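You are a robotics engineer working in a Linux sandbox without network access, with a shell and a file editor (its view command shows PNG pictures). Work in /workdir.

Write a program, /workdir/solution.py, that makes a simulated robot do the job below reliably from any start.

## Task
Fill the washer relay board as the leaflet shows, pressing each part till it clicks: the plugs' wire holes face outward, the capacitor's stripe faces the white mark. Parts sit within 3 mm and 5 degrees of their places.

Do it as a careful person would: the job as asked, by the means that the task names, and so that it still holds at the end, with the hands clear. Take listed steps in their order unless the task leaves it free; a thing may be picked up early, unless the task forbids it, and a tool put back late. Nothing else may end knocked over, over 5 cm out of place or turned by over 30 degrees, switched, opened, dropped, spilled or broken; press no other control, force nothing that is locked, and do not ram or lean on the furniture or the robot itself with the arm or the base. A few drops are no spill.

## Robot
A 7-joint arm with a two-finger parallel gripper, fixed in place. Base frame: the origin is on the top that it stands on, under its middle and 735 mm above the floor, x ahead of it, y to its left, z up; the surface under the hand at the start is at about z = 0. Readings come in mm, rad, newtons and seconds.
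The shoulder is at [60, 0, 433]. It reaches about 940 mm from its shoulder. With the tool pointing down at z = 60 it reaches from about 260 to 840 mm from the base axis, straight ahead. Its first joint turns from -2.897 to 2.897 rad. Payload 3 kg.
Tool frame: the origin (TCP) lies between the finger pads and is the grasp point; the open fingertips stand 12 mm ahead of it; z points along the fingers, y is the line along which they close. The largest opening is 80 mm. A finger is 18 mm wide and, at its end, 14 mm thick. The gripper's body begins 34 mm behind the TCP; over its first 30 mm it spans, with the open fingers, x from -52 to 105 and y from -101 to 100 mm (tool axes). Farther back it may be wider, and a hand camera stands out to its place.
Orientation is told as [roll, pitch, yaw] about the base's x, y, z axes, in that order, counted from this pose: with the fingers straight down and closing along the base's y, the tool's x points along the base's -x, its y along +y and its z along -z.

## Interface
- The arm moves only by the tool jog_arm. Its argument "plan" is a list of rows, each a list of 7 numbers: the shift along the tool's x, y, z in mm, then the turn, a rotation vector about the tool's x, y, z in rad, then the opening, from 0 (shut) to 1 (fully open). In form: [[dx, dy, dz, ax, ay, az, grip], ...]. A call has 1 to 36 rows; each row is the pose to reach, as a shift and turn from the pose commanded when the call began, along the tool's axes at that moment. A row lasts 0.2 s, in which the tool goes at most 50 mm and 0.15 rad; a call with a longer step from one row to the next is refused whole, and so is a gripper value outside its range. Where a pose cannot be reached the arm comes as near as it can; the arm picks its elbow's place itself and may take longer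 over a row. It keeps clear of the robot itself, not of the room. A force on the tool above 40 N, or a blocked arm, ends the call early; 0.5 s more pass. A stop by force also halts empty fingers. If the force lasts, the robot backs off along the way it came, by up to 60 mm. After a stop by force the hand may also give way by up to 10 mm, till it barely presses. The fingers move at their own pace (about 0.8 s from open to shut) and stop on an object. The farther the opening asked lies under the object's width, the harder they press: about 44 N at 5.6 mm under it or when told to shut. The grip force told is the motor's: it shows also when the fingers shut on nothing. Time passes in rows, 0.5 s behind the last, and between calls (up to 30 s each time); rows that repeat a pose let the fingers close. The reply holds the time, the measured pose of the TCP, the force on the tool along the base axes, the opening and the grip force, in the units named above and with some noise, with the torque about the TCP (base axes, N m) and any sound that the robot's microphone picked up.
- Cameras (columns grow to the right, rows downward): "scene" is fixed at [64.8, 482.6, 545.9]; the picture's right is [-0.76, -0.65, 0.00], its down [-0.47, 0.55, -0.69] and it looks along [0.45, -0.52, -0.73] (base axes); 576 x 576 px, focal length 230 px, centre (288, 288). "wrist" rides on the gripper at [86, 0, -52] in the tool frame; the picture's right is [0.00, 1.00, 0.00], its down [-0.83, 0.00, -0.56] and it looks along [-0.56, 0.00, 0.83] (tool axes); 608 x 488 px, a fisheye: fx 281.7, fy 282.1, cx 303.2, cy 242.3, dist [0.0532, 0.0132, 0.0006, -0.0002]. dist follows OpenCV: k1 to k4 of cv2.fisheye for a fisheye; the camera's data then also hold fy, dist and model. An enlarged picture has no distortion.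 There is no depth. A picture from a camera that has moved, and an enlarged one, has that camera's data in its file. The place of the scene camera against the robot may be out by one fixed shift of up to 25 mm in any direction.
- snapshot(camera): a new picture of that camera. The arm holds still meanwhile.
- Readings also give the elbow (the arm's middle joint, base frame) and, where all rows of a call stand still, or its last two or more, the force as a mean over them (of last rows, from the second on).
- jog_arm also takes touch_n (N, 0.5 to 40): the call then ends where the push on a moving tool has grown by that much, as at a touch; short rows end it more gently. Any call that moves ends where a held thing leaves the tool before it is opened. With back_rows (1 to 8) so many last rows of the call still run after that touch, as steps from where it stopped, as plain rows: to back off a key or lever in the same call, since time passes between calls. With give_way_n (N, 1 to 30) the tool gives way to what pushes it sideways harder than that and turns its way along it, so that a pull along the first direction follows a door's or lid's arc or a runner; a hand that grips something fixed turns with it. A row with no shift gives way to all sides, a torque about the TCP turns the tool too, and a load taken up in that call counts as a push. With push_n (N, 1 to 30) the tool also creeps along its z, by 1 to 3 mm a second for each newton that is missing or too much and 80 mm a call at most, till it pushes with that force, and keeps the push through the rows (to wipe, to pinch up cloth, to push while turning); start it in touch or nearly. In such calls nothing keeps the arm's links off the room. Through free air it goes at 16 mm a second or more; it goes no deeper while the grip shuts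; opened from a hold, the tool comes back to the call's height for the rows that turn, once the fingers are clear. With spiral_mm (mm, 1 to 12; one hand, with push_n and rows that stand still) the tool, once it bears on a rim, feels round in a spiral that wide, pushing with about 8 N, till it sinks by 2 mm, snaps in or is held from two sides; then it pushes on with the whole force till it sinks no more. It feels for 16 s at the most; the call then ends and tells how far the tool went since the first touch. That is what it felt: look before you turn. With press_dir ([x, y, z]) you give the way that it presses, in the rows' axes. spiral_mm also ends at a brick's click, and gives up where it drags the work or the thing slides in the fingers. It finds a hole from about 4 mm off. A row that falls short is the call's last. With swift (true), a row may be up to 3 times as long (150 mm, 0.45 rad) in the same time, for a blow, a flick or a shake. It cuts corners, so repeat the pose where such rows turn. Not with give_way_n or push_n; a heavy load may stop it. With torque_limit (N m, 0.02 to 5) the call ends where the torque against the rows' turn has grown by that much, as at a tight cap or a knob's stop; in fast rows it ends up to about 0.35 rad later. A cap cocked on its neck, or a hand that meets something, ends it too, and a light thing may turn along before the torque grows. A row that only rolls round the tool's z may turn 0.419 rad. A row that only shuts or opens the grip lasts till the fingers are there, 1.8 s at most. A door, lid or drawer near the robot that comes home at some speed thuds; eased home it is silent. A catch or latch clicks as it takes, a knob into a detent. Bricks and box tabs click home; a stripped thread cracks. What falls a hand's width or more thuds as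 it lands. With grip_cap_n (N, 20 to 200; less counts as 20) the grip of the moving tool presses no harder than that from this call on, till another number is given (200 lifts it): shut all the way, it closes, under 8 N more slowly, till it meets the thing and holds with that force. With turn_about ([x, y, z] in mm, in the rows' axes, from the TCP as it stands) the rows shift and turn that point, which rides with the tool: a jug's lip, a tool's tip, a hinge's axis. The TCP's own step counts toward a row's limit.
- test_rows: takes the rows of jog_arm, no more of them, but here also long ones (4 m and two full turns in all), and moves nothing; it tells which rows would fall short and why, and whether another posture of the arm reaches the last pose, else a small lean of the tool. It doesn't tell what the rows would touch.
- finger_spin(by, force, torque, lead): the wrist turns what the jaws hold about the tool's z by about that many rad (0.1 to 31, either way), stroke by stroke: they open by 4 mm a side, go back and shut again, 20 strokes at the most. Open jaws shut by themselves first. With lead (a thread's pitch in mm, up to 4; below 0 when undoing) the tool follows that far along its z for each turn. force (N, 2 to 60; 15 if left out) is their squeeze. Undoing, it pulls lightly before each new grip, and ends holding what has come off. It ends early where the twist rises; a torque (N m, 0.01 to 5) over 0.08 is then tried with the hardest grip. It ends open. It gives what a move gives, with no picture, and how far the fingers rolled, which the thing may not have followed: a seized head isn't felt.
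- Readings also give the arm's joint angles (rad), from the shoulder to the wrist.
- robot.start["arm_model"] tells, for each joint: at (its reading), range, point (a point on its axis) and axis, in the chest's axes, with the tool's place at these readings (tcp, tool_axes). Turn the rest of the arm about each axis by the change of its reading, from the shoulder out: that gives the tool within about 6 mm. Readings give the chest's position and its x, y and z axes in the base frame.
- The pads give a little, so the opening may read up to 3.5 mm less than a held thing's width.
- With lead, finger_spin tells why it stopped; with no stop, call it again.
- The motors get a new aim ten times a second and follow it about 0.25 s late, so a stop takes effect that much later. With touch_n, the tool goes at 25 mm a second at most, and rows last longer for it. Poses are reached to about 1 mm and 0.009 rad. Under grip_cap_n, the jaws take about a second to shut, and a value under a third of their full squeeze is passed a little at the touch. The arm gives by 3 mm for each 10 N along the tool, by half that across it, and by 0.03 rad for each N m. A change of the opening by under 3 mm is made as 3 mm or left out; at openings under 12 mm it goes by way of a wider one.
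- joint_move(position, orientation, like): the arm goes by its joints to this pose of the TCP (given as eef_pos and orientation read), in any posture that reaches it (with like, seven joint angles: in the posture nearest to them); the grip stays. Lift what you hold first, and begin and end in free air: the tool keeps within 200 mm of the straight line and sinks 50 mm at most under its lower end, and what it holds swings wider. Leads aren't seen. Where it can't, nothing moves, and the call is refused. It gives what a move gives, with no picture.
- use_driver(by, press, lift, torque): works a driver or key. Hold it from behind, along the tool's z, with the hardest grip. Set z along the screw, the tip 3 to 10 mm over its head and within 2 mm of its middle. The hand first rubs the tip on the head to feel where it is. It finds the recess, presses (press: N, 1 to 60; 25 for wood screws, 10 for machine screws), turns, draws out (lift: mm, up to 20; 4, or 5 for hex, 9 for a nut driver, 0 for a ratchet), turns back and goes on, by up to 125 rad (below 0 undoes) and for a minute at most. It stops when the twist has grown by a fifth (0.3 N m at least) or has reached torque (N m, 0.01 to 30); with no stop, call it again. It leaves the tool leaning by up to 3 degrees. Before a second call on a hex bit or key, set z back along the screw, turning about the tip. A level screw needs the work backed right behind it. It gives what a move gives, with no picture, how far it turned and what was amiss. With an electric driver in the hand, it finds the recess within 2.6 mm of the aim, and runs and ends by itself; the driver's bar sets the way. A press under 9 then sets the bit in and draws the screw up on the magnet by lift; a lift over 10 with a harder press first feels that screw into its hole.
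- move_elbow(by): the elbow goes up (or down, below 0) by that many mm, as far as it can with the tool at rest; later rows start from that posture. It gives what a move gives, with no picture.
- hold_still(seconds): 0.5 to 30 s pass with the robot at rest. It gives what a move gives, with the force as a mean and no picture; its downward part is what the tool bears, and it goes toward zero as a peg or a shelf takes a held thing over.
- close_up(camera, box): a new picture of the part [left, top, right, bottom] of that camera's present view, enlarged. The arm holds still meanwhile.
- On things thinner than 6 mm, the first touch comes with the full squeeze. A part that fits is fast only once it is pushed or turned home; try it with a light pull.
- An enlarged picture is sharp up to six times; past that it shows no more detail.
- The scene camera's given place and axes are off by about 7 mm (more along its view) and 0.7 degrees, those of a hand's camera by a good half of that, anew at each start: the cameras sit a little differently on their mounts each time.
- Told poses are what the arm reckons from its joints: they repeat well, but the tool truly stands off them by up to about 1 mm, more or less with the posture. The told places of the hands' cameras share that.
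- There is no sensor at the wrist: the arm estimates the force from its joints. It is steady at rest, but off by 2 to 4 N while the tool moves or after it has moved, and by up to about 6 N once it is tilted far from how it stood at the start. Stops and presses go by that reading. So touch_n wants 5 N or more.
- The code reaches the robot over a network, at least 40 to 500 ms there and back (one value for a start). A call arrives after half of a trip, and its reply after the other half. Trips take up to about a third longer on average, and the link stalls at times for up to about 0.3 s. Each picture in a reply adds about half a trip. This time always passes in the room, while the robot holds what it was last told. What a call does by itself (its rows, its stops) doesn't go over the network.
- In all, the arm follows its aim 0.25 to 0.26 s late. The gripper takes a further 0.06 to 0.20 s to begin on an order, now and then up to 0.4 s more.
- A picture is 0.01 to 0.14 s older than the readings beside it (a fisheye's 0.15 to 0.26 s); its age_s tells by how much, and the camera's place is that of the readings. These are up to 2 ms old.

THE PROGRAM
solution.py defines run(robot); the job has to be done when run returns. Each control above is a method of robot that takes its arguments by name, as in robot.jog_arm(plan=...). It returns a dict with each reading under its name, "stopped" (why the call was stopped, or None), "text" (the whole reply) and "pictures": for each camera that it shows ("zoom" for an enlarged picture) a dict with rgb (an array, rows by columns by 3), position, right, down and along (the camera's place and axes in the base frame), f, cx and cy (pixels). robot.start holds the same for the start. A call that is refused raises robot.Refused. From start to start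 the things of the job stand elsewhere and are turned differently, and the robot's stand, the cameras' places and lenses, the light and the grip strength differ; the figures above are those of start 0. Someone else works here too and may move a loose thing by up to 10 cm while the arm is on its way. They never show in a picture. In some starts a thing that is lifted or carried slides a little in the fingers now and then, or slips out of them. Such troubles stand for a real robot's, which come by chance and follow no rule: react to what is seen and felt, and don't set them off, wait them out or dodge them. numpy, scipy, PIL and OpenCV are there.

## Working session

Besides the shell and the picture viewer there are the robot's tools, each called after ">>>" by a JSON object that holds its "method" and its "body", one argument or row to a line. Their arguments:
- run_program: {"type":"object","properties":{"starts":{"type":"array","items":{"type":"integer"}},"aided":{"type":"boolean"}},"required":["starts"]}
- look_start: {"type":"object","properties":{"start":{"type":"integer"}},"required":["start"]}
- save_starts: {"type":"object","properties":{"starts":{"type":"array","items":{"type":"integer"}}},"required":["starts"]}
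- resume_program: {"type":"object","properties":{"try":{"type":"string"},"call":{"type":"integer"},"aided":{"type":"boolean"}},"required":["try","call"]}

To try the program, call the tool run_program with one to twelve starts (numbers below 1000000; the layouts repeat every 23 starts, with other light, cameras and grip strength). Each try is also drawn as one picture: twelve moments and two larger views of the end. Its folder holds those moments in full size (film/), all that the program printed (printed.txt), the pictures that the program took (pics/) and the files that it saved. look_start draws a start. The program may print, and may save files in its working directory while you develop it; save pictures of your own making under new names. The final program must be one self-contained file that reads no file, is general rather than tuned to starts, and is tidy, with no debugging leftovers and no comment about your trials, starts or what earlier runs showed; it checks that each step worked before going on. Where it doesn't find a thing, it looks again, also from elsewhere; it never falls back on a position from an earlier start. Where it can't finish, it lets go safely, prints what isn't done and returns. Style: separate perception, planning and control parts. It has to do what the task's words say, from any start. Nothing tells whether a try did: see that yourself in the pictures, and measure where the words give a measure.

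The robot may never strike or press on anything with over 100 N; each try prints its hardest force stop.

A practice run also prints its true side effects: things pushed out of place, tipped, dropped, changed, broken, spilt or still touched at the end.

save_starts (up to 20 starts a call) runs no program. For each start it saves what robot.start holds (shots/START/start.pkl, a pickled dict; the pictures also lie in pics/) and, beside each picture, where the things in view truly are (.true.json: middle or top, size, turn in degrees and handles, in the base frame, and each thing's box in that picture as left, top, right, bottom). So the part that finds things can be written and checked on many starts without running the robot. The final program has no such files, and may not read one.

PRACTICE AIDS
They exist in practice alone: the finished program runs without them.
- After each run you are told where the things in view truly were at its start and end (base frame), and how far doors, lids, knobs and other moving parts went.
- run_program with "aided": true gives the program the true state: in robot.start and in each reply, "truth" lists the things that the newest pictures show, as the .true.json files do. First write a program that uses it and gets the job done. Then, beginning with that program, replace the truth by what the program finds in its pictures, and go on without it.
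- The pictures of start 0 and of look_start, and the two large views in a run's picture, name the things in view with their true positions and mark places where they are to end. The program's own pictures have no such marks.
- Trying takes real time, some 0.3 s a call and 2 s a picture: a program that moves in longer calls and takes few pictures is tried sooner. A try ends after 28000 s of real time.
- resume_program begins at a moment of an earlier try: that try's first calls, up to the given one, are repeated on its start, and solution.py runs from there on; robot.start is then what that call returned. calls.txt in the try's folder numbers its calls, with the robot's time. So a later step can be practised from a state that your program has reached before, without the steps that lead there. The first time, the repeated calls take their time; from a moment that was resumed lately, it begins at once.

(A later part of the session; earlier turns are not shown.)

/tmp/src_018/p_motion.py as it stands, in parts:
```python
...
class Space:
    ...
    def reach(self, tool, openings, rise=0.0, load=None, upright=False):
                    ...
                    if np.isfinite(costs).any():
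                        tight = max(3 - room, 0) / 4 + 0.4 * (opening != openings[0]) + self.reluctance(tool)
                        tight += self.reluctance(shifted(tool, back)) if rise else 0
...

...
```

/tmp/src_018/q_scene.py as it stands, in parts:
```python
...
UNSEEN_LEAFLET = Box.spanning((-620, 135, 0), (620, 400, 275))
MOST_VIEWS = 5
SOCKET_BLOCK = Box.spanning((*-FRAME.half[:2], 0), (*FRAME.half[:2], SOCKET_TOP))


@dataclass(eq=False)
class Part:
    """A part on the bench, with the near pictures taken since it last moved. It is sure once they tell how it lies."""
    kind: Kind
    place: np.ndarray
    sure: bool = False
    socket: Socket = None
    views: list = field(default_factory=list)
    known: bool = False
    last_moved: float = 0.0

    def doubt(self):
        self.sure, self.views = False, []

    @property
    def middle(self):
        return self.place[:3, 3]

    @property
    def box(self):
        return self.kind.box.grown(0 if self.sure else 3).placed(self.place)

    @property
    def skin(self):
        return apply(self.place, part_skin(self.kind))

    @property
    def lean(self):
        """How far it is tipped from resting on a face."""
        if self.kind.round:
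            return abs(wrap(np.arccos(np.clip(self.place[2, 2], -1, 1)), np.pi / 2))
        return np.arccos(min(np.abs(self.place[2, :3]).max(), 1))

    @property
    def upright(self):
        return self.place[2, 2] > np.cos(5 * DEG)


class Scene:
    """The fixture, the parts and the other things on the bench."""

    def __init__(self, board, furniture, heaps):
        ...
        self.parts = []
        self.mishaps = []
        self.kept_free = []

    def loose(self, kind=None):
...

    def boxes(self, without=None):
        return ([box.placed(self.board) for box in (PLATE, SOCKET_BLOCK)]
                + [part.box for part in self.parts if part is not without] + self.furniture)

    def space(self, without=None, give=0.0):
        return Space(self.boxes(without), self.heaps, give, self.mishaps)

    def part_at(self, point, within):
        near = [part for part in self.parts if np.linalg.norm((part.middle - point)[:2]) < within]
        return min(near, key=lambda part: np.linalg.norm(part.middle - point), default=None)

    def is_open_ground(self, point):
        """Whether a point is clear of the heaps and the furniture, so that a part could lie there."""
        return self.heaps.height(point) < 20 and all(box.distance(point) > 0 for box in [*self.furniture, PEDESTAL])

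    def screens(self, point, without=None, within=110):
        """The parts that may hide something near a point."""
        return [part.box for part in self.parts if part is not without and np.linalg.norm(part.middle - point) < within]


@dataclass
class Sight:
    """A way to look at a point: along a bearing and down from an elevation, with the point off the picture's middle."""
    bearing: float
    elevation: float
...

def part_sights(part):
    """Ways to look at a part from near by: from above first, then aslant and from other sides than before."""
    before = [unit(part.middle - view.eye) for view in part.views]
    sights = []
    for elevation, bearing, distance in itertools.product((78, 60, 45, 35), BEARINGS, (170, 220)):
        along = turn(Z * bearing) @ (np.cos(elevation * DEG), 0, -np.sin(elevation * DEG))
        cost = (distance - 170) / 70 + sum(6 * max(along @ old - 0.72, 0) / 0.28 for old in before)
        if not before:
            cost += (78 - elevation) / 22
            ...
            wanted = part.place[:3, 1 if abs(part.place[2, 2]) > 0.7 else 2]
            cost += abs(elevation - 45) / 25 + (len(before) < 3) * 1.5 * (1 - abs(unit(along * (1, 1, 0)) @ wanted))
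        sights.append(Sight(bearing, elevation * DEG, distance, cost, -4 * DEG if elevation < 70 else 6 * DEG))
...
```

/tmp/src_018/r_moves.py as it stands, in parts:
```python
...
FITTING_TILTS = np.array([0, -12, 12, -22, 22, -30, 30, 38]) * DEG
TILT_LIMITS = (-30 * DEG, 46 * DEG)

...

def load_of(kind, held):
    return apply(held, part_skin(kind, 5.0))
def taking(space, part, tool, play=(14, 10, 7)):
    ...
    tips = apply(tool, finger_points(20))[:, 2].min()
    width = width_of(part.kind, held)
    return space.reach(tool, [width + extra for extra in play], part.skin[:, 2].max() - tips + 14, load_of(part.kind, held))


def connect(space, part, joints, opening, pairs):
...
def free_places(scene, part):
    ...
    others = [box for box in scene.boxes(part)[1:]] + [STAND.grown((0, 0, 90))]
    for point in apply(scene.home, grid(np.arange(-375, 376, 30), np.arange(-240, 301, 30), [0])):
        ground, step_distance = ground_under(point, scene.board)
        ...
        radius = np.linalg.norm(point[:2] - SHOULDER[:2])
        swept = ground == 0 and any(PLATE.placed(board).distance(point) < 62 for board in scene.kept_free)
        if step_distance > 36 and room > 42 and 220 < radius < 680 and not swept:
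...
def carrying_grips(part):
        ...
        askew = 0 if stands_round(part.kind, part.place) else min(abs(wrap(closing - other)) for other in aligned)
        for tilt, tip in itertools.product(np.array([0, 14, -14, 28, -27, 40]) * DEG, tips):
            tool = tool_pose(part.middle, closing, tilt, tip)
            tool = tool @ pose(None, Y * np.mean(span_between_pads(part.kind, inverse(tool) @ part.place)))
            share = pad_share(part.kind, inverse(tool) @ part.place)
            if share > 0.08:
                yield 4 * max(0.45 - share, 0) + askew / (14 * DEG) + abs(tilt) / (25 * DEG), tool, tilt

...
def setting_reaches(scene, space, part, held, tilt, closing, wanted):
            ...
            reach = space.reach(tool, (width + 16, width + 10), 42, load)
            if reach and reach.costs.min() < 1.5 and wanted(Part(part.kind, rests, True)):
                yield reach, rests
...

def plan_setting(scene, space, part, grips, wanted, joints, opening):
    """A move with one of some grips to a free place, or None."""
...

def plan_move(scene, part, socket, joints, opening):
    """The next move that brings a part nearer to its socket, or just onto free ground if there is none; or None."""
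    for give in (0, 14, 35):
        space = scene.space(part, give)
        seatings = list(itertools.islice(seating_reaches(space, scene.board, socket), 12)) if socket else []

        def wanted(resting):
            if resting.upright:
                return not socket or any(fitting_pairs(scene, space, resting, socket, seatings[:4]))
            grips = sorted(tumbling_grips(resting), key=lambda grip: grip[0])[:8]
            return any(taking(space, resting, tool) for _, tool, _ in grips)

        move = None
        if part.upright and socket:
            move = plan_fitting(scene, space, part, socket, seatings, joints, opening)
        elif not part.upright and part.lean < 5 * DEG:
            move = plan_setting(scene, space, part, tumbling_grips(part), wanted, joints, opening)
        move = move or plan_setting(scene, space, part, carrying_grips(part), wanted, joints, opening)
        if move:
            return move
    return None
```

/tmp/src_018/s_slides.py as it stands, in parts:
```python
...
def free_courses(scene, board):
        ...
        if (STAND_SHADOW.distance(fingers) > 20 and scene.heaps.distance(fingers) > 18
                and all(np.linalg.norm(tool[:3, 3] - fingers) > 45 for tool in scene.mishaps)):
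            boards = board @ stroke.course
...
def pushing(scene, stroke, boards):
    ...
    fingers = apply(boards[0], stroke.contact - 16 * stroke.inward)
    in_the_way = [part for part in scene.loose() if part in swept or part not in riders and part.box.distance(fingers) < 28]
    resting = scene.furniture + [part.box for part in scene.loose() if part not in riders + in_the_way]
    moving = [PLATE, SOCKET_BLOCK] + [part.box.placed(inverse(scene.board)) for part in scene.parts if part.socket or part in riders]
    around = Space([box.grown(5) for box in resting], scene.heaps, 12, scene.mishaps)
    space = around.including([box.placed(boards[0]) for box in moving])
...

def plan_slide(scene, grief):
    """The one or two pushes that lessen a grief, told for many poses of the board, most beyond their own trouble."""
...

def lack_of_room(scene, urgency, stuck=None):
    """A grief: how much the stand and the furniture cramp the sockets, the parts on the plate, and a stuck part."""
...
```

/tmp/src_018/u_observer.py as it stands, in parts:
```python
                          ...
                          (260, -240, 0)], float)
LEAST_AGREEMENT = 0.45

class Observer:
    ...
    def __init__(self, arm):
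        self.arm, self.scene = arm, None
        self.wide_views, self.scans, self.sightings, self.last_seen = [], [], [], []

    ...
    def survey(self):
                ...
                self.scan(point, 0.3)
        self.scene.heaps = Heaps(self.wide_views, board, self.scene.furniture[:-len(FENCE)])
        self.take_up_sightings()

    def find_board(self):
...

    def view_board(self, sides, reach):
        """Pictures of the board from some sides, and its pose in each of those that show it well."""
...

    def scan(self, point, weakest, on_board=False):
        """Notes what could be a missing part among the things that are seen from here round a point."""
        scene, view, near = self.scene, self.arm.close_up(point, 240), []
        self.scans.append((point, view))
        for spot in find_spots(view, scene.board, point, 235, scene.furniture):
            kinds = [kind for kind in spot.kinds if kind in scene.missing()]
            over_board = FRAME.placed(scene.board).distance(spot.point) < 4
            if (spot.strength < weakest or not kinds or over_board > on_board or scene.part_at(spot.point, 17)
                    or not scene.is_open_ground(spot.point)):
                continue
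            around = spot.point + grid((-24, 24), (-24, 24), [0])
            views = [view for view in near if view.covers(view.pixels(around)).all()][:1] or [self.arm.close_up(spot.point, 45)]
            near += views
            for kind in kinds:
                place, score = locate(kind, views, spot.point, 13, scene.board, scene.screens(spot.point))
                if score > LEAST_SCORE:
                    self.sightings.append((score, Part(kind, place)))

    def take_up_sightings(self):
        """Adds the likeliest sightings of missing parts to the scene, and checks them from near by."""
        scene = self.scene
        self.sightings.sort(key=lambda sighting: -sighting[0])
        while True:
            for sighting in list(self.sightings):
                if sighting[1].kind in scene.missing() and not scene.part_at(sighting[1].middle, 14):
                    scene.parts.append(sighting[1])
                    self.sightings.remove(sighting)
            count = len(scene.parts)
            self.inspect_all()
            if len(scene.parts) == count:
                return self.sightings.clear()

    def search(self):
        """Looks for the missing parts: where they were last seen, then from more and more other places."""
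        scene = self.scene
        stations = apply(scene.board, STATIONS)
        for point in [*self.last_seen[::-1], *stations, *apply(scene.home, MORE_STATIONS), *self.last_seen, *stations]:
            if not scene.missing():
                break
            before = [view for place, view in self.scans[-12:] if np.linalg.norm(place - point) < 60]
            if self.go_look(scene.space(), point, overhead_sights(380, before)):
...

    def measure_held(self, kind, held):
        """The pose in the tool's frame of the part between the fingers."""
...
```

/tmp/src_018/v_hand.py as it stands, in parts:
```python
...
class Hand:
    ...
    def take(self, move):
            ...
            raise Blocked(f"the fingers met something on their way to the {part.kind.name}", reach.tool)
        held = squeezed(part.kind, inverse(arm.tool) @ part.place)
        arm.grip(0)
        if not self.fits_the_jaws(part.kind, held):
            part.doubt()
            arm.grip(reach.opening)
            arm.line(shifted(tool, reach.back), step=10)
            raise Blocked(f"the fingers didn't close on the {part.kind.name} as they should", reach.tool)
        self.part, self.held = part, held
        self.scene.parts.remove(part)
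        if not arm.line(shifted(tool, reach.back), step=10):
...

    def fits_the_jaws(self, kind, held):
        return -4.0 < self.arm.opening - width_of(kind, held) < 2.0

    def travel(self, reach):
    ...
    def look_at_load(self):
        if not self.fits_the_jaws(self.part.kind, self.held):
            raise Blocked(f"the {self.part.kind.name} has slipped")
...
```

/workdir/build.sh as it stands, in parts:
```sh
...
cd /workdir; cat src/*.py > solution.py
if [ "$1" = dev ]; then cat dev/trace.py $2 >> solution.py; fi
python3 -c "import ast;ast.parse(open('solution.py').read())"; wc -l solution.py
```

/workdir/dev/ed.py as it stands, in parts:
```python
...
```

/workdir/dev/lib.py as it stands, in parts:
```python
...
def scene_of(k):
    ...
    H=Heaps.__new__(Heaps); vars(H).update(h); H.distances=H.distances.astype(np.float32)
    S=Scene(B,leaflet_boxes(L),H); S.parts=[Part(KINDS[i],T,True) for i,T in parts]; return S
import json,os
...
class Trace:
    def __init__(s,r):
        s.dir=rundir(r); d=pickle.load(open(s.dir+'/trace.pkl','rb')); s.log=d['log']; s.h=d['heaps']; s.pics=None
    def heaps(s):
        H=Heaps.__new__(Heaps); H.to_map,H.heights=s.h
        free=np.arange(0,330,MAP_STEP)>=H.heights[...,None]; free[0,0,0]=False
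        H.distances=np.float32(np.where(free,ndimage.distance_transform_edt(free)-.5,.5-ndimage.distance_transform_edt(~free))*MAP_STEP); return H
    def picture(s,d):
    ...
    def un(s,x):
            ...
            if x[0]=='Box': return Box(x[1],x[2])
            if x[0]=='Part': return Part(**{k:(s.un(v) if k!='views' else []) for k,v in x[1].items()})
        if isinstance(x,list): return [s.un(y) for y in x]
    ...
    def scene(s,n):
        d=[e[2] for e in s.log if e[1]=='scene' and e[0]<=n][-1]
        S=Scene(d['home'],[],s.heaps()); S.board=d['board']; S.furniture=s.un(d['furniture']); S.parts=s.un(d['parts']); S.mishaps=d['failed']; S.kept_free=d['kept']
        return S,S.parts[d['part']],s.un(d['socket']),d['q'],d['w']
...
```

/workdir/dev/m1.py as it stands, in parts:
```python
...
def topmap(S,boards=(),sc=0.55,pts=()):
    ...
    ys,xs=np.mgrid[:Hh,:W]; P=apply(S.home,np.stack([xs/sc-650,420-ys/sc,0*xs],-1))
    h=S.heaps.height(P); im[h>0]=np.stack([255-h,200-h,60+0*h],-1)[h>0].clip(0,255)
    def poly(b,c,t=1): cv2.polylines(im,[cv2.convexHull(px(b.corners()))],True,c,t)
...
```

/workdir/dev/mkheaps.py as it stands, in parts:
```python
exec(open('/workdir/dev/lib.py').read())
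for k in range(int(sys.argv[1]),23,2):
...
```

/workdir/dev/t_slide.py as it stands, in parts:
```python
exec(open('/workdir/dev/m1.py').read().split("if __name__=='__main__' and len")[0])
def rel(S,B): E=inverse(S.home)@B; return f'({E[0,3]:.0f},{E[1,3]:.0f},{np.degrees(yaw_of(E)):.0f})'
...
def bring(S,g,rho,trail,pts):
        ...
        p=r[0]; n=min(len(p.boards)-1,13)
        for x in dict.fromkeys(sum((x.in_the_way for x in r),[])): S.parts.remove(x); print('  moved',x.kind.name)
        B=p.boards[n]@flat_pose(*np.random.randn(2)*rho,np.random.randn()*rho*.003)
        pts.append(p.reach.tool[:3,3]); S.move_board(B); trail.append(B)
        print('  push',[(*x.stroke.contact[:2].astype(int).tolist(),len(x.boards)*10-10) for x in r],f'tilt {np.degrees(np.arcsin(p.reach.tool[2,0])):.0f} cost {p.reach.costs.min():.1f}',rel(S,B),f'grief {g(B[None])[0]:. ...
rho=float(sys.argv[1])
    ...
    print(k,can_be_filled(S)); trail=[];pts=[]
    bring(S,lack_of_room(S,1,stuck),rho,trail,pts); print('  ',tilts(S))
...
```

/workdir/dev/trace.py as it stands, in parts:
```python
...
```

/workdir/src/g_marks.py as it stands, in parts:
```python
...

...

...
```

View /tmp/a.png

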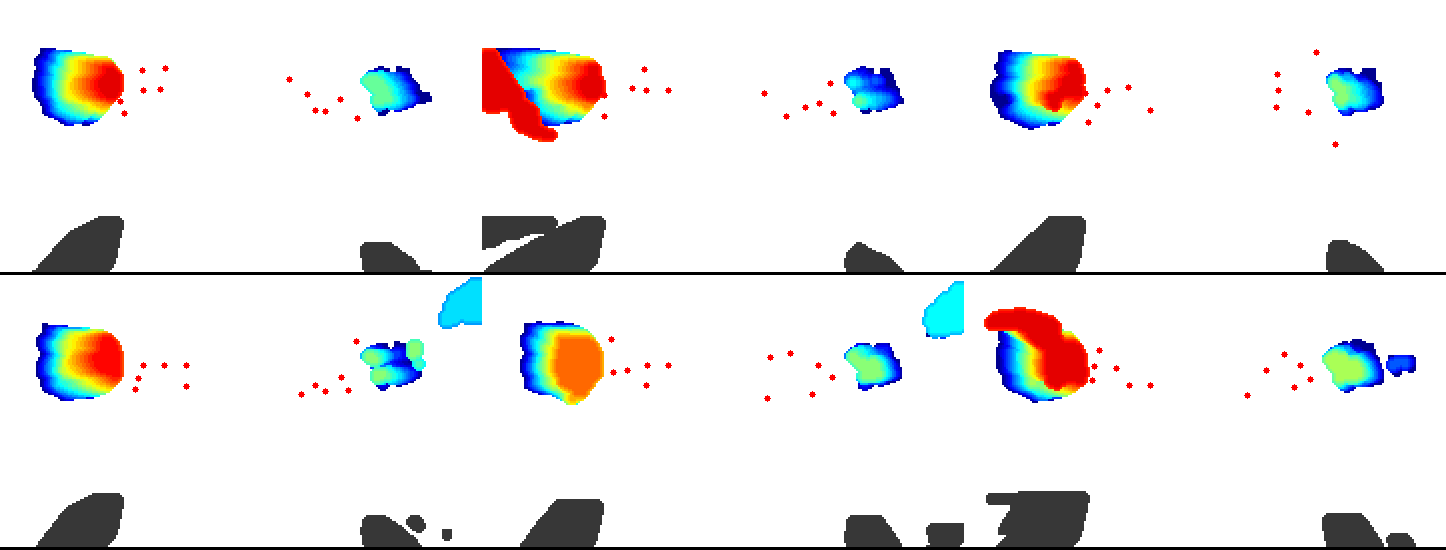

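```bash
cd /workdir && export OMP_NUM_THREADS=1 OPENBLAS_NUM_THREADS=1 && python3 - <<'E'
exec(open('dev/ed.py').read())
f='q_scene.py'
s=open('src/'+f).read(); i=s.index('@dataclass(eq=False)\nclass Part'); j=s.index('class Scene:')
s=s[:i]+'''@dataclass(eq=False)
class Part:
    """A part on the bench, with the ways in which it was looked at since it last moved and the pictures that show it.

    It is seen once it has been inspected as it lies, sure if that told which way round it lies, and known once its kind
    is beyond doubt.
    """
    kind: Kind
    place: np.ndarray
    seen: bool = False
    sure: bool = False
    known: bool = False
    score: float = 0.0
    socket: Socket = None
    looks: list = field(default_factory=list)
    views: list = field(default_factory=list)
    last_moved: float = 0.0
    unconfirmed: bool = False
    empty_grips: int = 0

    def doubt(self):
        self.seen, self.sure, self.looks, self.views = False, False, [], []

    @property
    def middle(self):
        return self.place[:3, 3]

    @property
    def box(self):
        return self.kind.box.grown(0 if self.seen else 3).placed(self.place)

    @property
    def skin(self):
        return apply(self.place, part_skin(self.kind))

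    @property
    def upright(self):
        return self.place[2, 2] > np.cos(5 * DEG)

    @property
    def rolls(self):
        return self.kind.round and not stands_round(self.kind, self.place)


'''+s[j:]
open('src/'+f,'w').write(s)
sub(f,'MOST_VIEWS = 5\n','')
sub(f,'''        self.mishaps = []
''','''        self.mishaps, self.failed_pushes = [], []
''')
sub(f,'''    def part_at(self, point, within):
        near = [part for part in self.parts if np.linalg.norm((part.middle - point)[:2]) < within]
        return min(near, key=lambda part: np.linalg.norm(part.middle - point), default=None)
''','''    def has_part_at(self, point, within):
        return any(np.linalg.norm((part.middle - point)[:2]) < within for part in self.parts)

    def has_room_for(self, part):
        return not self.has_part_at(part.middle, 12) and all(other.box.distance(part.skin).min() > -7 for other in self.parts)
''')
sub(f,'return self.heaps.height(point) < 20 and','return self.heaps.distance(point) > -5 and')
sub(f,'''if part is not without and np.linalg.norm(part.middle - point) < within]
''','''if part is not without and np.linalg.norm(part.middle - point) < within]

    def screens_of(self, part):
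        """What may hide a part: its neighbours, and the frame unless it lies in it."""
        outside = ground_under(part.middle, self.board)[0] <= PLATE_TOP
        return self.screens(part.middle, part) + [FRAME.grown(-1).placed(self.board)] * bool(outside)
''')
sub(f,'''    before = [unit(part.middle - view.eye) for view in part.views]
    sights = []
''','''    sights = []
''')
sub(f,'for old in before)\n        if not before:','for old in part.looks)\n        if not part.views:')
sub(f,'(len(before) < 3)','(len(part.views) < 3)')
sub(f,'''def part_sights(part):''','''def profile_sights(board):
    """Ways to look across the fixture's length, from low enough to see how a heap stands beside it."""
    return [Sight(yaw_of(board) + (side + swing) * DEG, elevation * DEG, distance, abs(swing) / 15 + (elevation - 30) / 15, -4 * DEG)
            for side in (-90, 90) for swing in (0, -12, 12, -25, 25) for elevation in (30, 40, 52) for distance in (360, 290)]


def part_sights(part):''')

f='u_observer.py'
sub(f,'LEAST_AGREEMENT = 0.45','LEAST_AGREEMENT, MOST_LOOKS = 0.45, 5')
sub(f,'''        self.wide_views, self.scans, self.sightings, self.last_seen = [], [], [], []''','''        self.wide_views, self.scans, self.sightings, self.rejected, self.last_seen = [], [], [], [], []''')
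sub(f,'''        self.scene.heaps = Heaps(self.wide_views, board, self.scene.furniture[:-len(FENCE)])
        self.take_up_sightings()
''','''        self.map_heaps()
        self.take_up_sightings()
''')
sub(f,'''    def view_board(self, sides, reach):''','''    def map_heaps(self):
        """Looks from the side at each heap that lies near the fixture, and maps the heaps anew."""
        scene = self.scene
        for edge in scene.heaps.nearest_points:
            point = edge + unit(edge - scene.board[:3, 3]) * 20 + Z * 70
            if PLATE.placed(scene.board).distance(edge) < 110 and self.go_look(scene.space(), point, profile_sights(scene.board)):
                self.wide_views.append(self.arm.snapshot())
        scene.heaps = Heaps(self.wide_views, scene.board, scene.furniture[:-len(FENCE)])

    def view_board(self, sides, reach):''')
s=open('src/'+f).read(); i=s.index('    def scan(self'); j=s.index('    def measure_held(')
s=s[:i]+'''    def scan(self, point, weakest, on_board=False):
        """Notes what could be a missing part among the things that are seen from here round a point."""
        scene, view, near = self.scene, self.arm.close_up(point, 240), []
        self.scans.append((point, view))
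        for spot in find_spots(view, scene.board, point, 235, scene.furniture):
            ruled_out = [part.kind for part in self.rejected if np.linalg.norm((part.middle - spot.point)[:2]) < 12]
            kinds = [kind for kind in spot.kinds if kind in scene.missing() and kind not in ruled_out]
            over_board = FRAME.placed(scene.board).distance(spot.point) < 4
            if (spot.strength < weakest or not kinds or over_board > on_board or scene.has_part_at(spot.point, 17)
                    or not scene.is_open_ground(spot.point)):
                continue
            around = spot.point + grid((-24, 24), (-24, 24), [0])
            views = [view for view in near if view.covers(view.pixels(around)).all()][:1] or [self.arm.close_up(spot.point, 45)]
            near += views
            for kind in kinds:
                place, score = locate(kind, views, spot.point, 13, scene.board, scene.screens(spot.point))
                if score > LEAST_SCORE:
                    self.sightings.append(Part(kind, place, score=score - 0.15 * over_board))

    def adopt(self, candidates):
        """Moves the first candidates for the missing parts into the scene, and gives them."""
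        scene, adopted = self.scene, []
        for part in list(candidates):
            if part.kind in scene.missing() and scene.has_room_for(part):
                candidates.remove(part)
                scene.parts.append(part)
                adopted.append(part)
        return adopted

    def take_up_sightings(self):
        """Checks the likeliest sightings of missing parts from near by, and keeps those that prove true."""
        self.sightings.sort(key=lambda part: -part.score)
        while self.adopt(self.sightings):
            self.inspect_all()
            self.sightings = [part for part in self.sightings if not any(
                other.kind is part.kind and gap(other.place, part.place)[0] < 12 for other in self.rejected)]
        self.sightings = []

    def search(self):
        """Looks for the missing parts: where they were last seen, then from more and more other places.

        If that fails, the likeliest of the things that didn't prove true are taken for them.
        """
        scene = self.scene
        stations = apply(scene.board, STATIONS)
        for point in [*self.last_seen[::-1], *stations, *apply(scene.home, MORE_STATIONS), *self.last_seen, *stations]:
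            if not scene.missing():
                break
            before = [view for place, view in self.scans[-12:] if np.linalg.norm(place - point) < 60]
            if self.go_look(scene.space(), point, overhead_sights(380, before)):
                self.scan(point, 0.1, on_board=bool(self.last_seen) or len(before) > 1)
                self.take_up_sightings()
        for part in self.adopt(sorted((part for part in self.rejected if part.views), key=lambda part: -weight_of(part.score, part.views))):
            part.known = True
        self.last_seen, self.rejected = [], []

    def lose(self, part):
        """Takes a part out of the scene that isn't where it was thought to be, or isn't one."""
        self.scene.parts.remove(part)
        if part.known:
            self.last_seen.append(part.middle * (1, 1, 0))
        else:
            self.rejected.append(part)

    def inspect_all(self):
        waiting = [part for part in self.scene.loose() if not part.seen]
        while waiting:
            part = min(waiting, key=lambda part: np.linalg.norm(part.middle - self.arm.tool[:3, 3]))
            waiting.remove(part)
            self.inspect(part)

    def inspect(self, part):
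        """Looks at a part from near by till it is clear how it lies, or that it isn't there."""
        scene = self.scene
        while not part.sure and len(part.looks) < MOST_LOOKS and len(part.looks) - len(part.views) < 2 + bool(part.views):
            if not self.go_look(scene.space(), part.middle, part_sights(part), targets=part.skin[::5],
                                screens=[*scene.screens_of(part), scene.heaps, *scene.furniture]):
                break
            view = self.arm.close_up(part.middle, 36)
            part.looks.append(unit(part.middle - view.eye))
            self.read(part, view)
            if not part.known and len(part.views) > 1 and self.is_another_kind(part):
                part.views = []
                break
            part.known |= len(part.views) > 1 and part.score > GOOD_SCORE
            part.sure &= part.known
        part.seen = True
        part.known |= bool(part.views) and part.score > PLAIN_SCORE
        part.sure |= part.last_moved > 0 and len(part.views) > 3
        if not part.known or part.looks and not part.views:
            self.lose(part)

    def read(self, part, view):
        """Takes a part's pose from a new picture and the earlier ones that show it."""
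        screens = self.scene.screens_of(part)
        place, score, views = read_shape(part.kind, [*part.views, view], part.middle, self.scene.board, screens)
        if views and (len(views) > 1 or not part.views or score > part.score):
            part.place, clear = read_marks(part.kind, views, place, screens)
            part.score, part.views, part.sure = score, views, clear and len(views) > (1 if score > GOOD_SCORE else 2)

    def is_another_kind(self, part):
        screens = self.scene.screens_of(part)
        return part.score < PLAIN_SCORE and any(
            locate(kind, part.views[-2:], part.middle, 12 if kind is HEAT_SINK else 5, self.scene.board, screens)[1]
            > part.score + 0.04 for kind in rivals(part.kind))

    def confirm(self, part):
        """Takes a last look at a part from above it, and tells whether it still lies as it did, as far as can be seen.

        A part that failed this once and was then found again is trusted.
        """
        view, screens = self.arm.close_up(part.middle, 32), self.scene.screens_of(part)
        if view.shows(part.skin, screens).mean() < 0.4:
            return True
        place, score = relocate(part.kind, view, part.place, 4, screens)
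        distance, angle = gap(place, part.place)
        if score > LEAST_SCORE and distance < 4 and angle < 7 * DEG:
            part.place = place
        elif not part.unconfirmed:
            part.unconfirmed = True
            part.doubt()
            return False
        part.unconfirmed = False
        return True

'''+s[j:]
open('src/'+f,'w').write(s)
sub('g_marks.py','''def read_shape(''','''def weight_of(score, views):
    """How much a reading counts: one from several pictures more than one from a single picture."""
    return score + 0.25 * min(len(views), 2)


def read_shape(''')
sub('g_marks.py','key=lambda reading: reading[1] + 0.25 * min(len(reading[2]), 2))','key=lambda reading: weight_of(*reading[1:]))')

f='r_moves.py'
sub(f,'wanted(Part(part.kind, rests, True))','wanted(Part(part.kind, rests, seen=True))')
sub(f,'''        if part.upright and socket:
''','''        if part.upright and part.sure and socket:
''')
sub(f,'part.lean < 5 * DEG','lean_of(part.kind, part.place) < 5 * DEG')
sub(f,'swept = ground == 0 and any(','swept = (ground == 0 or part.kind.round) and any(')
sub(f,'np.arange(-240, 301, 30)','np.arange(-240, 271, 30)')
sub(f,'''def load_of(kind, held):''','''def gripped(kind, held, opening):
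    """How a part lies in the tool's frame if the pads have stopped on it at an opening, or None if that can't be."""
    centred = held[:3, 3] * (1, 0, 1)
    trials = (between(squeezed(kind, held), pose(held[:3, :3], centred), share) for share in (0, 0.25, 0.5, 0.75, 1))
    return next((trial for trial in trials if fits_the_jaws(kind, trial, opening)), None)


def fits_the_jaws(kind, held, opening):
    return -4.0 < opening - width_of(kind, held) < 2.0


def load_of(kind, held):''')

f='v_hand.py'
sub(f,'''        held = squeezed(part.kind, inverse(arm.tool) @ part.place)
        arm.grip(0)
        if not self.fits_the_jaws(part.kind, held):
            part.doubt()
            arm.grip(reach.opening)
            arm.line(shifted(tool, reach.back), step=10)
            raise Blocked(f"the fingers didn't close on the {part.kind.name} as they should", reach.tool)
        self.part, self.held = part, held
''','''        lying = inverse(arm.tool) @ part.place
        arm.grip(0)
        held = gripped(part.kind, lying, arm.opening)
        if held is None:
            self.miss(part)
            arm.grip(reach.opening)
            arm.line(shifted(tool, reach.back), step=10)
            raise Blocked(f"the fingers didn't close on the {part.kind.name} as they should", reach.tool)
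        self.part, self.held, part.empty_grips = part, held, 0
''')
sub(f,'''    def fits_the_jaws(self, kind, held):
        return -4.0 < self.arm.opening - width_of(kind, held) < 2.0
''','''    def miss(self, part):
        """After a grip that failed: doubts how the part lies or, if the fingers keep shutting on nothing, that it is one."""
        part.doubt()
        part.empty_grips += self.arm.opening < 3
        if part.empty_grips == 3:
            part.known = False
            self.observer.lose(part)
''')
sub(f,'if not self.fits_the_jaws(self.part.kind, self.held):','if not fits_the_jaws(self.part.kind, self.held, self.arm.opening):')
E
grep -n "height(" src/*.py; grep -n "part_at\|\.lean\|MOST_VIEWS\|\.sure" src/[r-w]*.py | cut -c1-170
```

```text
src/s_slides.py:69:    return np.stack([12 - scene.heaps.height(edge), furniture_distance(scene, edge) - 14,
src/v_hand.py:136:        def height():
src/v_hand.py:141:            return height()
src/v_hand.py:143:        if height() > 3 and arm.clicks == clicks:
src/v_hand.py:146:            if arm.clicks == clicks and height() < 3:
src/v_hand.py:148:        return height()
src/r_moves.py:288:        if part.upright and part.sure and socket:
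src/u_observer.py:130:            if (spot.strength < weakest or not kinds or over_board > on_board or scene.has_part_at(spot.point, 17)
src/u_observer.py:196:        while not part.sure and len(part.looks) < MOST_LOOKS and len(part.looks) - len(part.views) < 2 + bool(part.views):
src/u_observer.py:207:            part.sure &= part.known
src/u_observer.py:210:        part.sure |= part.last_moved > 0 and len(part.views) > 3
src/u_observer.py:220:            part.score, part.views, part.sure = score, views, clear and len(views) > (1 if score > GOOD_SCORE else 2)
src/u_observer.py:271:        return part in self.scene.parts and part.sure and distance < 2 and angle < 5 * DEG
src/w_job.py:61:        parts = sorted(scene.loose(socket.kind), key=lambda part: (not part.sure, not part.upright, -part.last_moved))
```

```bash
cd /workdir && export OMP_NUM_THREADS=1 OPENBLAS_NUM_THREADS=1 && python3 - <<'E'
exec(open('dev/ed.py').read())
f='r_moves.py'
sub(f,'''    width = width_of(part.kind, held)
    return space.reach(tool, [width + extra for extra in play]''','''    width = width_of(part.kind, held)
    if space.hand_room(tool, width + 2) < -FINGER_MARGIN:
        return None
    return space.reach(tool, [width + extra for extra in play]''')
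sub(f,'''        for tilt, tip in itertools.product(np.array([0, 14, -14, 28, -27, 40]) * DEG, tips):
            tool = tool_pose(part.middle, closing, tilt, tip)
''','''        offsets = (0, 6, -6, 11, -11) if askew < 7 * DEG else [0]
        for tilt, tip, offset in itertools.product(np.array([0, 14, -14, 28, -27, 40]) * DEG, tips, offsets):
            tool = tool_pose(part.middle + turn(Z * closing) @ Y * offset, closing, tilt, tip)
''')
sub(f,'+ abs(tilt) / (25 * DEG), tool, tilt','+ abs(tilt) / (25 * DEG) + abs(offset) / 10, tool, tilt')
s=open('src/'+f).read(); i=s.index('def plan_setting('); j=s.index('def plan_move(')
s=s[:i]+'''def feasible_grips(space, part, grips):
    """Those of some grips that the hand has room for and can set down again: a cost, the reach and the later tilt."""
    for cost, tool, tilt in sorted(grips, key=lambda grip: grip[0] + space.reluctance(grip[1])):
        take = taking(space, part, tool)
        trial = take and setting_down(part.kind, inverse(tool) @ part.place, tilt, np.zeros(3), 0)
        if take and (tilt == 0 or apply(trial, np.concatenate([finger_points(20), BODY_POINTS]))[:, 2].min() > 1.5):
            yield cost + take.costs.min(), take, tilt


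def plan_setting(scene, space, part, grips, wanted, joints, opening):
    """A move with one of some grips to a free place, or None."""
    grips = sorted(itertools.islice(feasible_grips(space, part, grips), 24), key=lambda grip: grip[0])
    for _, take, tilt in grips[:2] + grips[3::6]:
        held, closing = inverse(take.tool) @ part.place, np.arctan2(take.tool[1, 1], take.tool[0, 1])
        options = list(itertools.islice(setting_reaches(scene, space, part, held, tilt, closing, wanted), 6))
        found = connect(space, part, joints, opening, [(0.08 * rank, take, reach) for rank, (reach, _) in enumerate(options)])
        if found:
            return Move(part, *found, rests=next(rests for reach, rests in options if reach is found[1]))
    return None


'''+s[j:]
open('src/'+f,'w').write(s)
s=open('src/'+f).read(); i=s.index('def plan_move(')
s=s[:i]+'''def plan_move(scene, part, socket, joints, opening):
    """The next move that brings a part nearer to its socket, or just onto free ground if there is none; or None.

    The heaps have to give only where nothing else will do. A move that gains less is preferred to an awkward one.
    """
    awkward = []
    for give in GIVES:
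        space = scene.space(part, give)
        seatings = list(itertools.islice(seating_reaches(space, scene.board, socket), 12)) if socket else []

        def wanted(resting):
            if resting.upright:
                return not socket or any(fitting_pairs(scene, space, resting, socket, seatings[:4]))
            grips = sorted(tumbling_grips(resting), key=lambda grip: grip[0])[:8]
            return any(taking(space, resting, tool) for _, tool, _ in grips)

        def moves():
            if part.upright and part.sure and socket:
                yield plan_fitting(scene, space, part, socket, seatings, joints, opening)
            elif not part.upright and lean_of(part.kind, part.place) < 5 * DEG:
                yield plan_setting(scene, space, part, tumbling_grips(part), wanted, joints, opening)
            yield plan_setting(scene, space, part, carrying_grips(part), wanted, joints, opening)

        for move in filter(None, moves()):
            if move.take.costs.min() < 1.9:
                return move
            awkward.append((move.take.costs.min() + give / 20 + 0.3 * len(awkward), move))
    return min(awkward, key=lambda entry: entry[0], default=(0, None))[1]
'''
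open('src/'+f,'w').write(s)
sub(f,'TILT_LIMITS = ','GIVES = (0, 14, 30, 50)\nTILT_LIMITS = ')
sub('p_motion.py','tight = max(3 - room, 0) / 4 +','tight = max(2.5 - room, 0) / 2.5 +')
sub('q_scene.py','''    def boxes(self, without=None):
        return ([box.placed(self.board) for box in (PLATE, SOCKET_BLOCK)]
                + [part.box for part in self.parts if part is not without] + self.furniture)

    def space(self, without=None, give=0.0):
        return Space(self.boxes(without), self.heaps, give, self.mishaps)
''','''    def boxes(self, without=None, give=0.0):
        return ([box.placed(self.board) for box in (PLATE, SOCKET_BLOCK)] + [part.box for part in self.parts if part is not without]
                + [box.grown(-give / 7) for box in self.furniture])

    def space(self, without=None, give=0.0):
        """What is in the hand's way. Giving makes the heaps smaller, and uses up the margin round the furniture."""
        return Space(self.boxes(without, give), self.heaps, give, self.mishaps)
''')
sub('s_slides.py','12 - scene.heaps.height(edge)','scene.heaps.distance(edge + Z * 10) + 9')
sub('dev/lib.py','[Part(KINDS[i],T,True) for i,T in parts]','[Part(KINDS[i],T,True,True,True) for i,T in parts]')
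sub('dev/lib.py','''H.to_map,H.heights=s.h
        free=np.arange(0,330,MAP_STEP)>=H.heights[...,None]; free[0,0,0]=False
        H.distances=np.float32(np.where(free,ndimage.distance_transform_edt(free)-.5,.5-ndimage.distance_transform_edt(~free))*MAP_STEP); return H''','''H.to_map,h=s.h
        H.distances=depths(h if h.ndim==3 else MAP_LEVELS<h[...,None]); return H''')
sub('dev/lib.py',"return Part(**{k:(s.un(v) if k!='views' else []) for k,v in x[1].items()})","return Part(**({'seen':True}|{k:(s.un(v) if k!='views' else []) for k,v in x[1].items()}))")
sub('dev/m1.py','h=S.heaps.height(P);','h=np.max([(S.heaps.distance(P+Z*z)<0)*(z+3) for z in range(0,170,12)],0);')
sub('dev/trace.py','H.heights','H.distances<0')
E
(python3 dev/mkheaps.py 0 & python3 dev/mkheaps.py 1; wait); cat > /tmp/v7.py <<'E'
exec(open('/workdir/dev/lib.py').read())
exec('def tilts'+open('/workdir/dev/t_slide.py').read().split('def tilts')[1].split('def bring')[0])
for k in (0,21):
    S=scene_of(k)
    for d in range(10,110,10):
        S.board=shifted(S.home,X*d)
        print(k,d,round(STAND_SHADOW.distance(apply(S.board,(-70,-42,0)))),round(STAND_SHADOW.distance(apply(S.board,HAND_SHADOW)).min()),tilts(S))
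E
python3 /tmp/v7.py
```

```text
0 10 24 -58 0 -30 0 0 X -30 0 X 0 0 -30 X
0 20 34 -53 0 -22 0 0 X -12 0 X 0 0 -12 X
0 30 44 -43 0 -12 0 0 X 0 0 X 0 0 0 X
0 40 54 -33 0 0 0 0 -30 0 0 X 0 0 0 -30
0 50 64 -23 0 0 0 0 -12 0 0 X 0 0 0 -12
0 60 74 -13 0 0 0 0 0 0 0 X 0 0 0 0
0 70 84 -3 0 0 0 0 0 0 0 -30 0 0 0 0
0 80 94 7 0 0 0 0 0 0 0 -22 0 0 0 0
0 90 104 17 0 0 0 0 0 0 0 0 0 0 0 0
0 100 114 27 0 0 0 0 0 0 0 0 0 0 0 0
21 10 -39 -77 12 X 0 -30 X X X X 0 X X X
21 20 -37 -73 12 X 0 -22 X X X X 0 X X X
21 30 -27 -68 -12 12 0 -12 X X X X 0 X X X
21 40 -17 -61 0 12 0 0 X X X X 0 38 X X
21 50 -7 -51 0 12 0 0 X 38 -30 X 0 -22 X X
21 60 3 -41 0 0 0 0 X -30 -12 X 0 -12 X X
21 70 13 -31 0 0 0 0 22 -22 0 X 0 0 X X
21 80 23 -23 0 0 0 0 -12 -12 0 X 0 0 -30 X
21 90 33 -19 0 0 0 0 -12 -12 0 X 0 0 -12 X
21 100 43 -14 0 0 0 0 0 0 0 X 0 0 0 X
```

```bash
cd /workdir && export OMP_NUM_THREADS=1 OPENBLAS_NUM_THREADS=1 && python3 - <<'E'
exec(open('dev/ed.py').read())
f='s_slides.py'
sub(f,'> 45 for tool in scene.mishaps)','> 30 for tool in scene.failed_pushes)')
sub(f,'''    in_the_way = [part for part in scene.loose() if part in swept or part not in riders and part.box.distance(fingers) < 28]
''','''    in_the_way = [part for part in scene.loose() if part not in scene.stuck and (
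        part.rolls if part in riders else part in swept or part.box.distance(fingers) < 28)]
''')
sub(f,'''    resting = scene.furniture + [part.box for part in scene.loose() if part not in riders + in_the_way]''','''    resting = scene.furniture + [part.box for part in scene.loose() if part not in riders + in_the_way]''')
sub(f,'around = Space([box.grown(5) for box in resting], scene.heaps, 12, scene.mishaps)','around = Space([box.grown(5) for box in resting], scene.heaps, 20, scene.failed_pushes)')
s=open('src/'+f).read(); i=s.index('def plan_slide('); j=s.index('def lack_of_room(')
s=s[:i]+'''@dataclass
class Slide:
    """Some strokes with the poses that each takes the board through, their trouble, and the grief left after them."""
    legs: list
    trouble: float
    grief: float

    @property
    def cost(self):
        return self.trouble + self.grief


def longer_slides(scene, grief, slide, lengths=()):
    """The slides that are a stroke longer than a given one: for each stroke the best length, and some others."""
    for stroke, boards in free_courses(scene, slide.legs[-1][1][-1] if slide.legs else scene.board):
        griefs = grief(boards)
        for count in {np.argmin(stroke.trouble[:len(boards)] + griefs), *lengths}:
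            if 0 < count < len(boards):
                yield Slide([*slide.legs, (stroke, boards[:count + 1])], slide.trouble + stroke.trouble[count] + 0.2, griefs[count])


def plan_slide(scene, grief):
    """The pushes, three at most, that lessen a grief, told for many poses of the board, most beyond their own trouble."""
    found = {}

    def pushes(slide):
        for stroke, boards in slide.legs:
            start, key = (stroke, boards[0].tobytes()), (stroke, boards.tobytes())
            if start not in found:
                found[start] = pushing(scene, stroke, boards[:2])
            if key not in found:
                found[key] = found[start] and pushing(scene, stroke, boards)
            if not found[key]:
                return None
        return [found[stroke, boards.tobytes()] for stroke, boards in slide.legs]

    def feasible(slides):
        ends = []
        for slide in sorted(slides, key=lambda slide: slide.cost):
            end = slide.legs[-1][1][-1]
            if slide.trouble < best.cost and all(gap(end, other)[0] + 250 * gap(end, other)[1] > 14 for other in ends) and pushes(slide):
                ends.append(end)
                yield slide

    best = Slide([], 0.0, grief(scene.board[None])[0])
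    slides = [best]
    for lengths, width in (((2, 4, 7, 11, 16, 23), 90), ((3, 7), 30), ((), 1)):
        longer = [new for slide in slides if slide.trouble + 1 < best.cost for new in longer_slides(scene, grief, slide, lengths)]
        slides = list(itertools.islice(feasible(longer), width))
        best = min([best, *slides], key=lambda slide: slide.cost)
    return pushes(best)


'''+s[j:]
open('src/'+f,'w').write(s)
sub('q_scene.py','        self.kept_free = []\n','        self.kept_free, self.stuck = [], []\n')
sub('dev/t_slide.py','S.parts.remove(x); print','x in S.parts and S.parts.remove(x); print')
sub('dev/t_slide.py','Part(s.kind,S.board@s.seat,True,s)','Part(s.kind,S.board@s.seat,True,True,True,socket=s)')
sub('dev/t_slide.py','lack_of_room(S,1,stuck)','lack_of_room(S,2,stuck)')
sub('dev/t_slide.py',"cost {p.reach.costs.min():.1f}',rel(S,B),f'grief {g(B[None])[0]:.1f} rooms',plate_rooms(S,B[None]).round(),","',rel(S,B),f'grief {g(B[None])[0]:.1f}',")
E
(timeout 570 python3 dev/t_slide.py 2 0 1 3 > /tmp/s0.txt 2>&1 & timeout 570 python3 dev/t_slide.py 2 21 6 2 > /tmp/s1.txt 2>&1; wait); cat /tmp/s0.txt /tmp/s1.txt
```

```text
0 False
  moved capacitor
  moved cube relay
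  moved buzzer
  push [(70, -80, 30)] tilt 0  (-1,25,4) grief 15.5 13
  none 10
   0 -22 0 0 X -12 0 X 0 0 -12 X
  back
  push [(70, 80, 30)] tilt 0  (-2,-1,-0) grief 0.0 1
  none 0
1 False
  moved capacitor
  moved buzzer
  push [(70, -80, 80)] tilt 38  (-6,69,10) grief 9.5 25
  none 28
   0 0 0 0 -22 -12 0 X 0 0 0 X
  back
  push [(70, 80, 80)] tilt 0  (1,-1,-0) grief 0.0 4
  none 0
3 False
  moved capacitor
  moved cube relay
  push [(70, -80, 50)] tilt 0  (-2,43,7) grief 15.2 18
  none 15
   0 -12 0 0 X 0 0 X 0 0 0 30
  back
  push [(70, 80, 50)] tilt 0  (0,-0,1) grief 0.0 2
  none 0
21 False
  moved capacitor
  push [(-280, -80, 70), (245, 80, 70), (-245, -80, 130)] tilt 0  (3,37,-6) grief 15.8 12
  moved red plug
  push [(245, 80, 70), (-245, -80, 130), (-335, 0, 130)] tilt -14  (-3,-2,-12) grief 21.3 13
  push [(-175, -80, 110), (315, 80, 70), (-280, -80, 100)] tilt 38  (24,68,-24) grief 6.1 10
  push [(175, 80, 70), (-105, -80, 80)] tilt 0  (2,26,-31) grief 15.1 11
  push [(-140, -80, 90)] tilt 0  (40,79,-41) grief 0.2 3
  none 0
   0 0 0 0 0 0 0 0 0 0 0 -12
  back
  push [(-245, 80, 110), (315, -80, 70), (-245, 80, 130)] tilt 0  (3,30,-31) grief 11.1 11
  push [(315, -80, 70), (-210, 80, 130), (210, -80, 40)] tilt -14  (20,61,-25) grief 11.3 13
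  push [(-210, 80, 110), (315, -80, 70), (-245, 80, 60)] tilt 0  (-3,-3,-14) grief 4.3 16
  push [(315, -80, 70), (-140, 80, 50)] tilt 0  (7,32,-9) grief 4.2 8
  push [(-245, 80, 60)] tilt 0  (6,-3,-3) grief 0.3 2
  none 0
6 False
  moved capacitor
  moved buzzer
  push [(70, -80, 50)] tilt -26  (-1,43,6) grief 13.3 25
  push [(-280, -80, 10), (-280, -80, 10), (-280, -80, 10)] tilt -26  (-6,49,5) grief 11.3 25
  push [(-280, -80, 10), (-280, -80, 10), (-280, -80, 10)] tilt -26  (-8,55,4) grief 10.6 30
  push [(245, 80, 70), (-280, -80, 30), (-245, -80, 120)] tilt -14  (-8,17,-2) grief 16.7 23
  push [(-280, -80, 20), (-280, -80, 30), (-210, -80, 90)] tilt -14  (-7,27,-4) grief 14.9 20
  push [(-245, -80, 40), (-210, -80, 80)] tilt -26  (-5,49,-7) grief 10.5 22
  push [(-210, -80, 80)] tilt -26  (6,99,-15) grief 0.0 6
  none 0
   0 0 0 0 0 0 0 -12 0 0 0 0
  back
  push [(-105, 80, 130)] tilt 0  (-7,2,-0) grief 0.0 5
  none 0
2 False
  moved capacitor
  push [(315, -80, 60)] tilt 38  (-3,34,5) grief 0.2 4
  none 0
   0 0 0 0 0 0 0 0 0 -12 0 0
  back
  push [(70, 80, 40)] tilt 0  (1,7,-0) grief 0.0 2
  none 0
```

```bash
cd /workdir && python3 - <<'E'
exec(open('dev/ed.py').read())
f='dev/trace.py'
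s=open(f).read()
a=[l for l in s.split('\n') if l.startswith("_wrap('read_part'")][0]
s=s.replace(a,'''_wrap('read_shape',lambda r,k,vs,*a:f'{k.name} v{[v.n for v in r[2]]}/{vs[-1].n} {r[1]:.2f} {_pp(r[0])}' if r[1]>.4 else f'{k.name} {r[1]:.2f}')
_wrap('read_marks',lambda r,*a:'')''')
s=s.replace("' '.join(f'{p.kind.name[:6]}:{c:.2f}{_f(p.middle[:2],0)}' for c,p in s.sightings if c>.55))","' '.join(f'{p.kind.name[:6]}:{p.score:.2f}{_f(p.middle[:2],0)}' for p in s.sightings if p.score>.55))\n_wm(Observer,'inspect',lambda r,s,p:f'{p.kind.name} {\"LOST \" if p not in s.scene.parts else \"\"}{\"SURE\" if p.sure else \"unsure\"} {len(p.views)}/{len(p.looks)} {p.score:.2f} {_pp(p.place)}'+(_truth(p.middle) if not p.last_moved else ''))\n_wrap('gripped',lambda r,k,h,w:f'{k.name} w {w} expect {width_of(k,squeezed(k,h)):.1f}..{width_of(k,h):.1f} FAIL' if r is None else '',False)")
s=s.replace("failed=list(scene.mishaps),","failed=list(scene.mishaps),pushes=list(scene.failed_pushes),")
s=s.replace("        pickle.dump(dict(log=_D.log,","        S=_D.obs.scene\n        if S: _D.log.append((_D.n,'scene',dict(home=S.home,board=S.board,furniture=_plain(S.furniture),parts=_plain(S.parts),failed=[],kept=[],part=0,socket=None,q=None,w=0),None))\n        pickle.dump(dict(log=_D.log,wide=_plain(_D.obs.wide_views),")
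open(f,'w').write(s)
sub('dev/lib.py',"s.h=d['heaps'];","s.h=d['heaps']; s.wide=d.get('wide');")
sub('dev/lib.py',"S.kept_free=d['kept']","S.kept_free=d['kept']; S.failed_pushes=d.get('pushes',[])")
open('dev/only_survey.py','w').write('''
def _work(self):
    self.observer.survey(); self.scene=self.observer.scene; self.observer.search()
Fitter.work=_work
''')
E
./build.sh dev dev/only_survey.py; python3 -m pyflakes solution.py 2>/dev/null | head
```

```text
3038 solution.py
```

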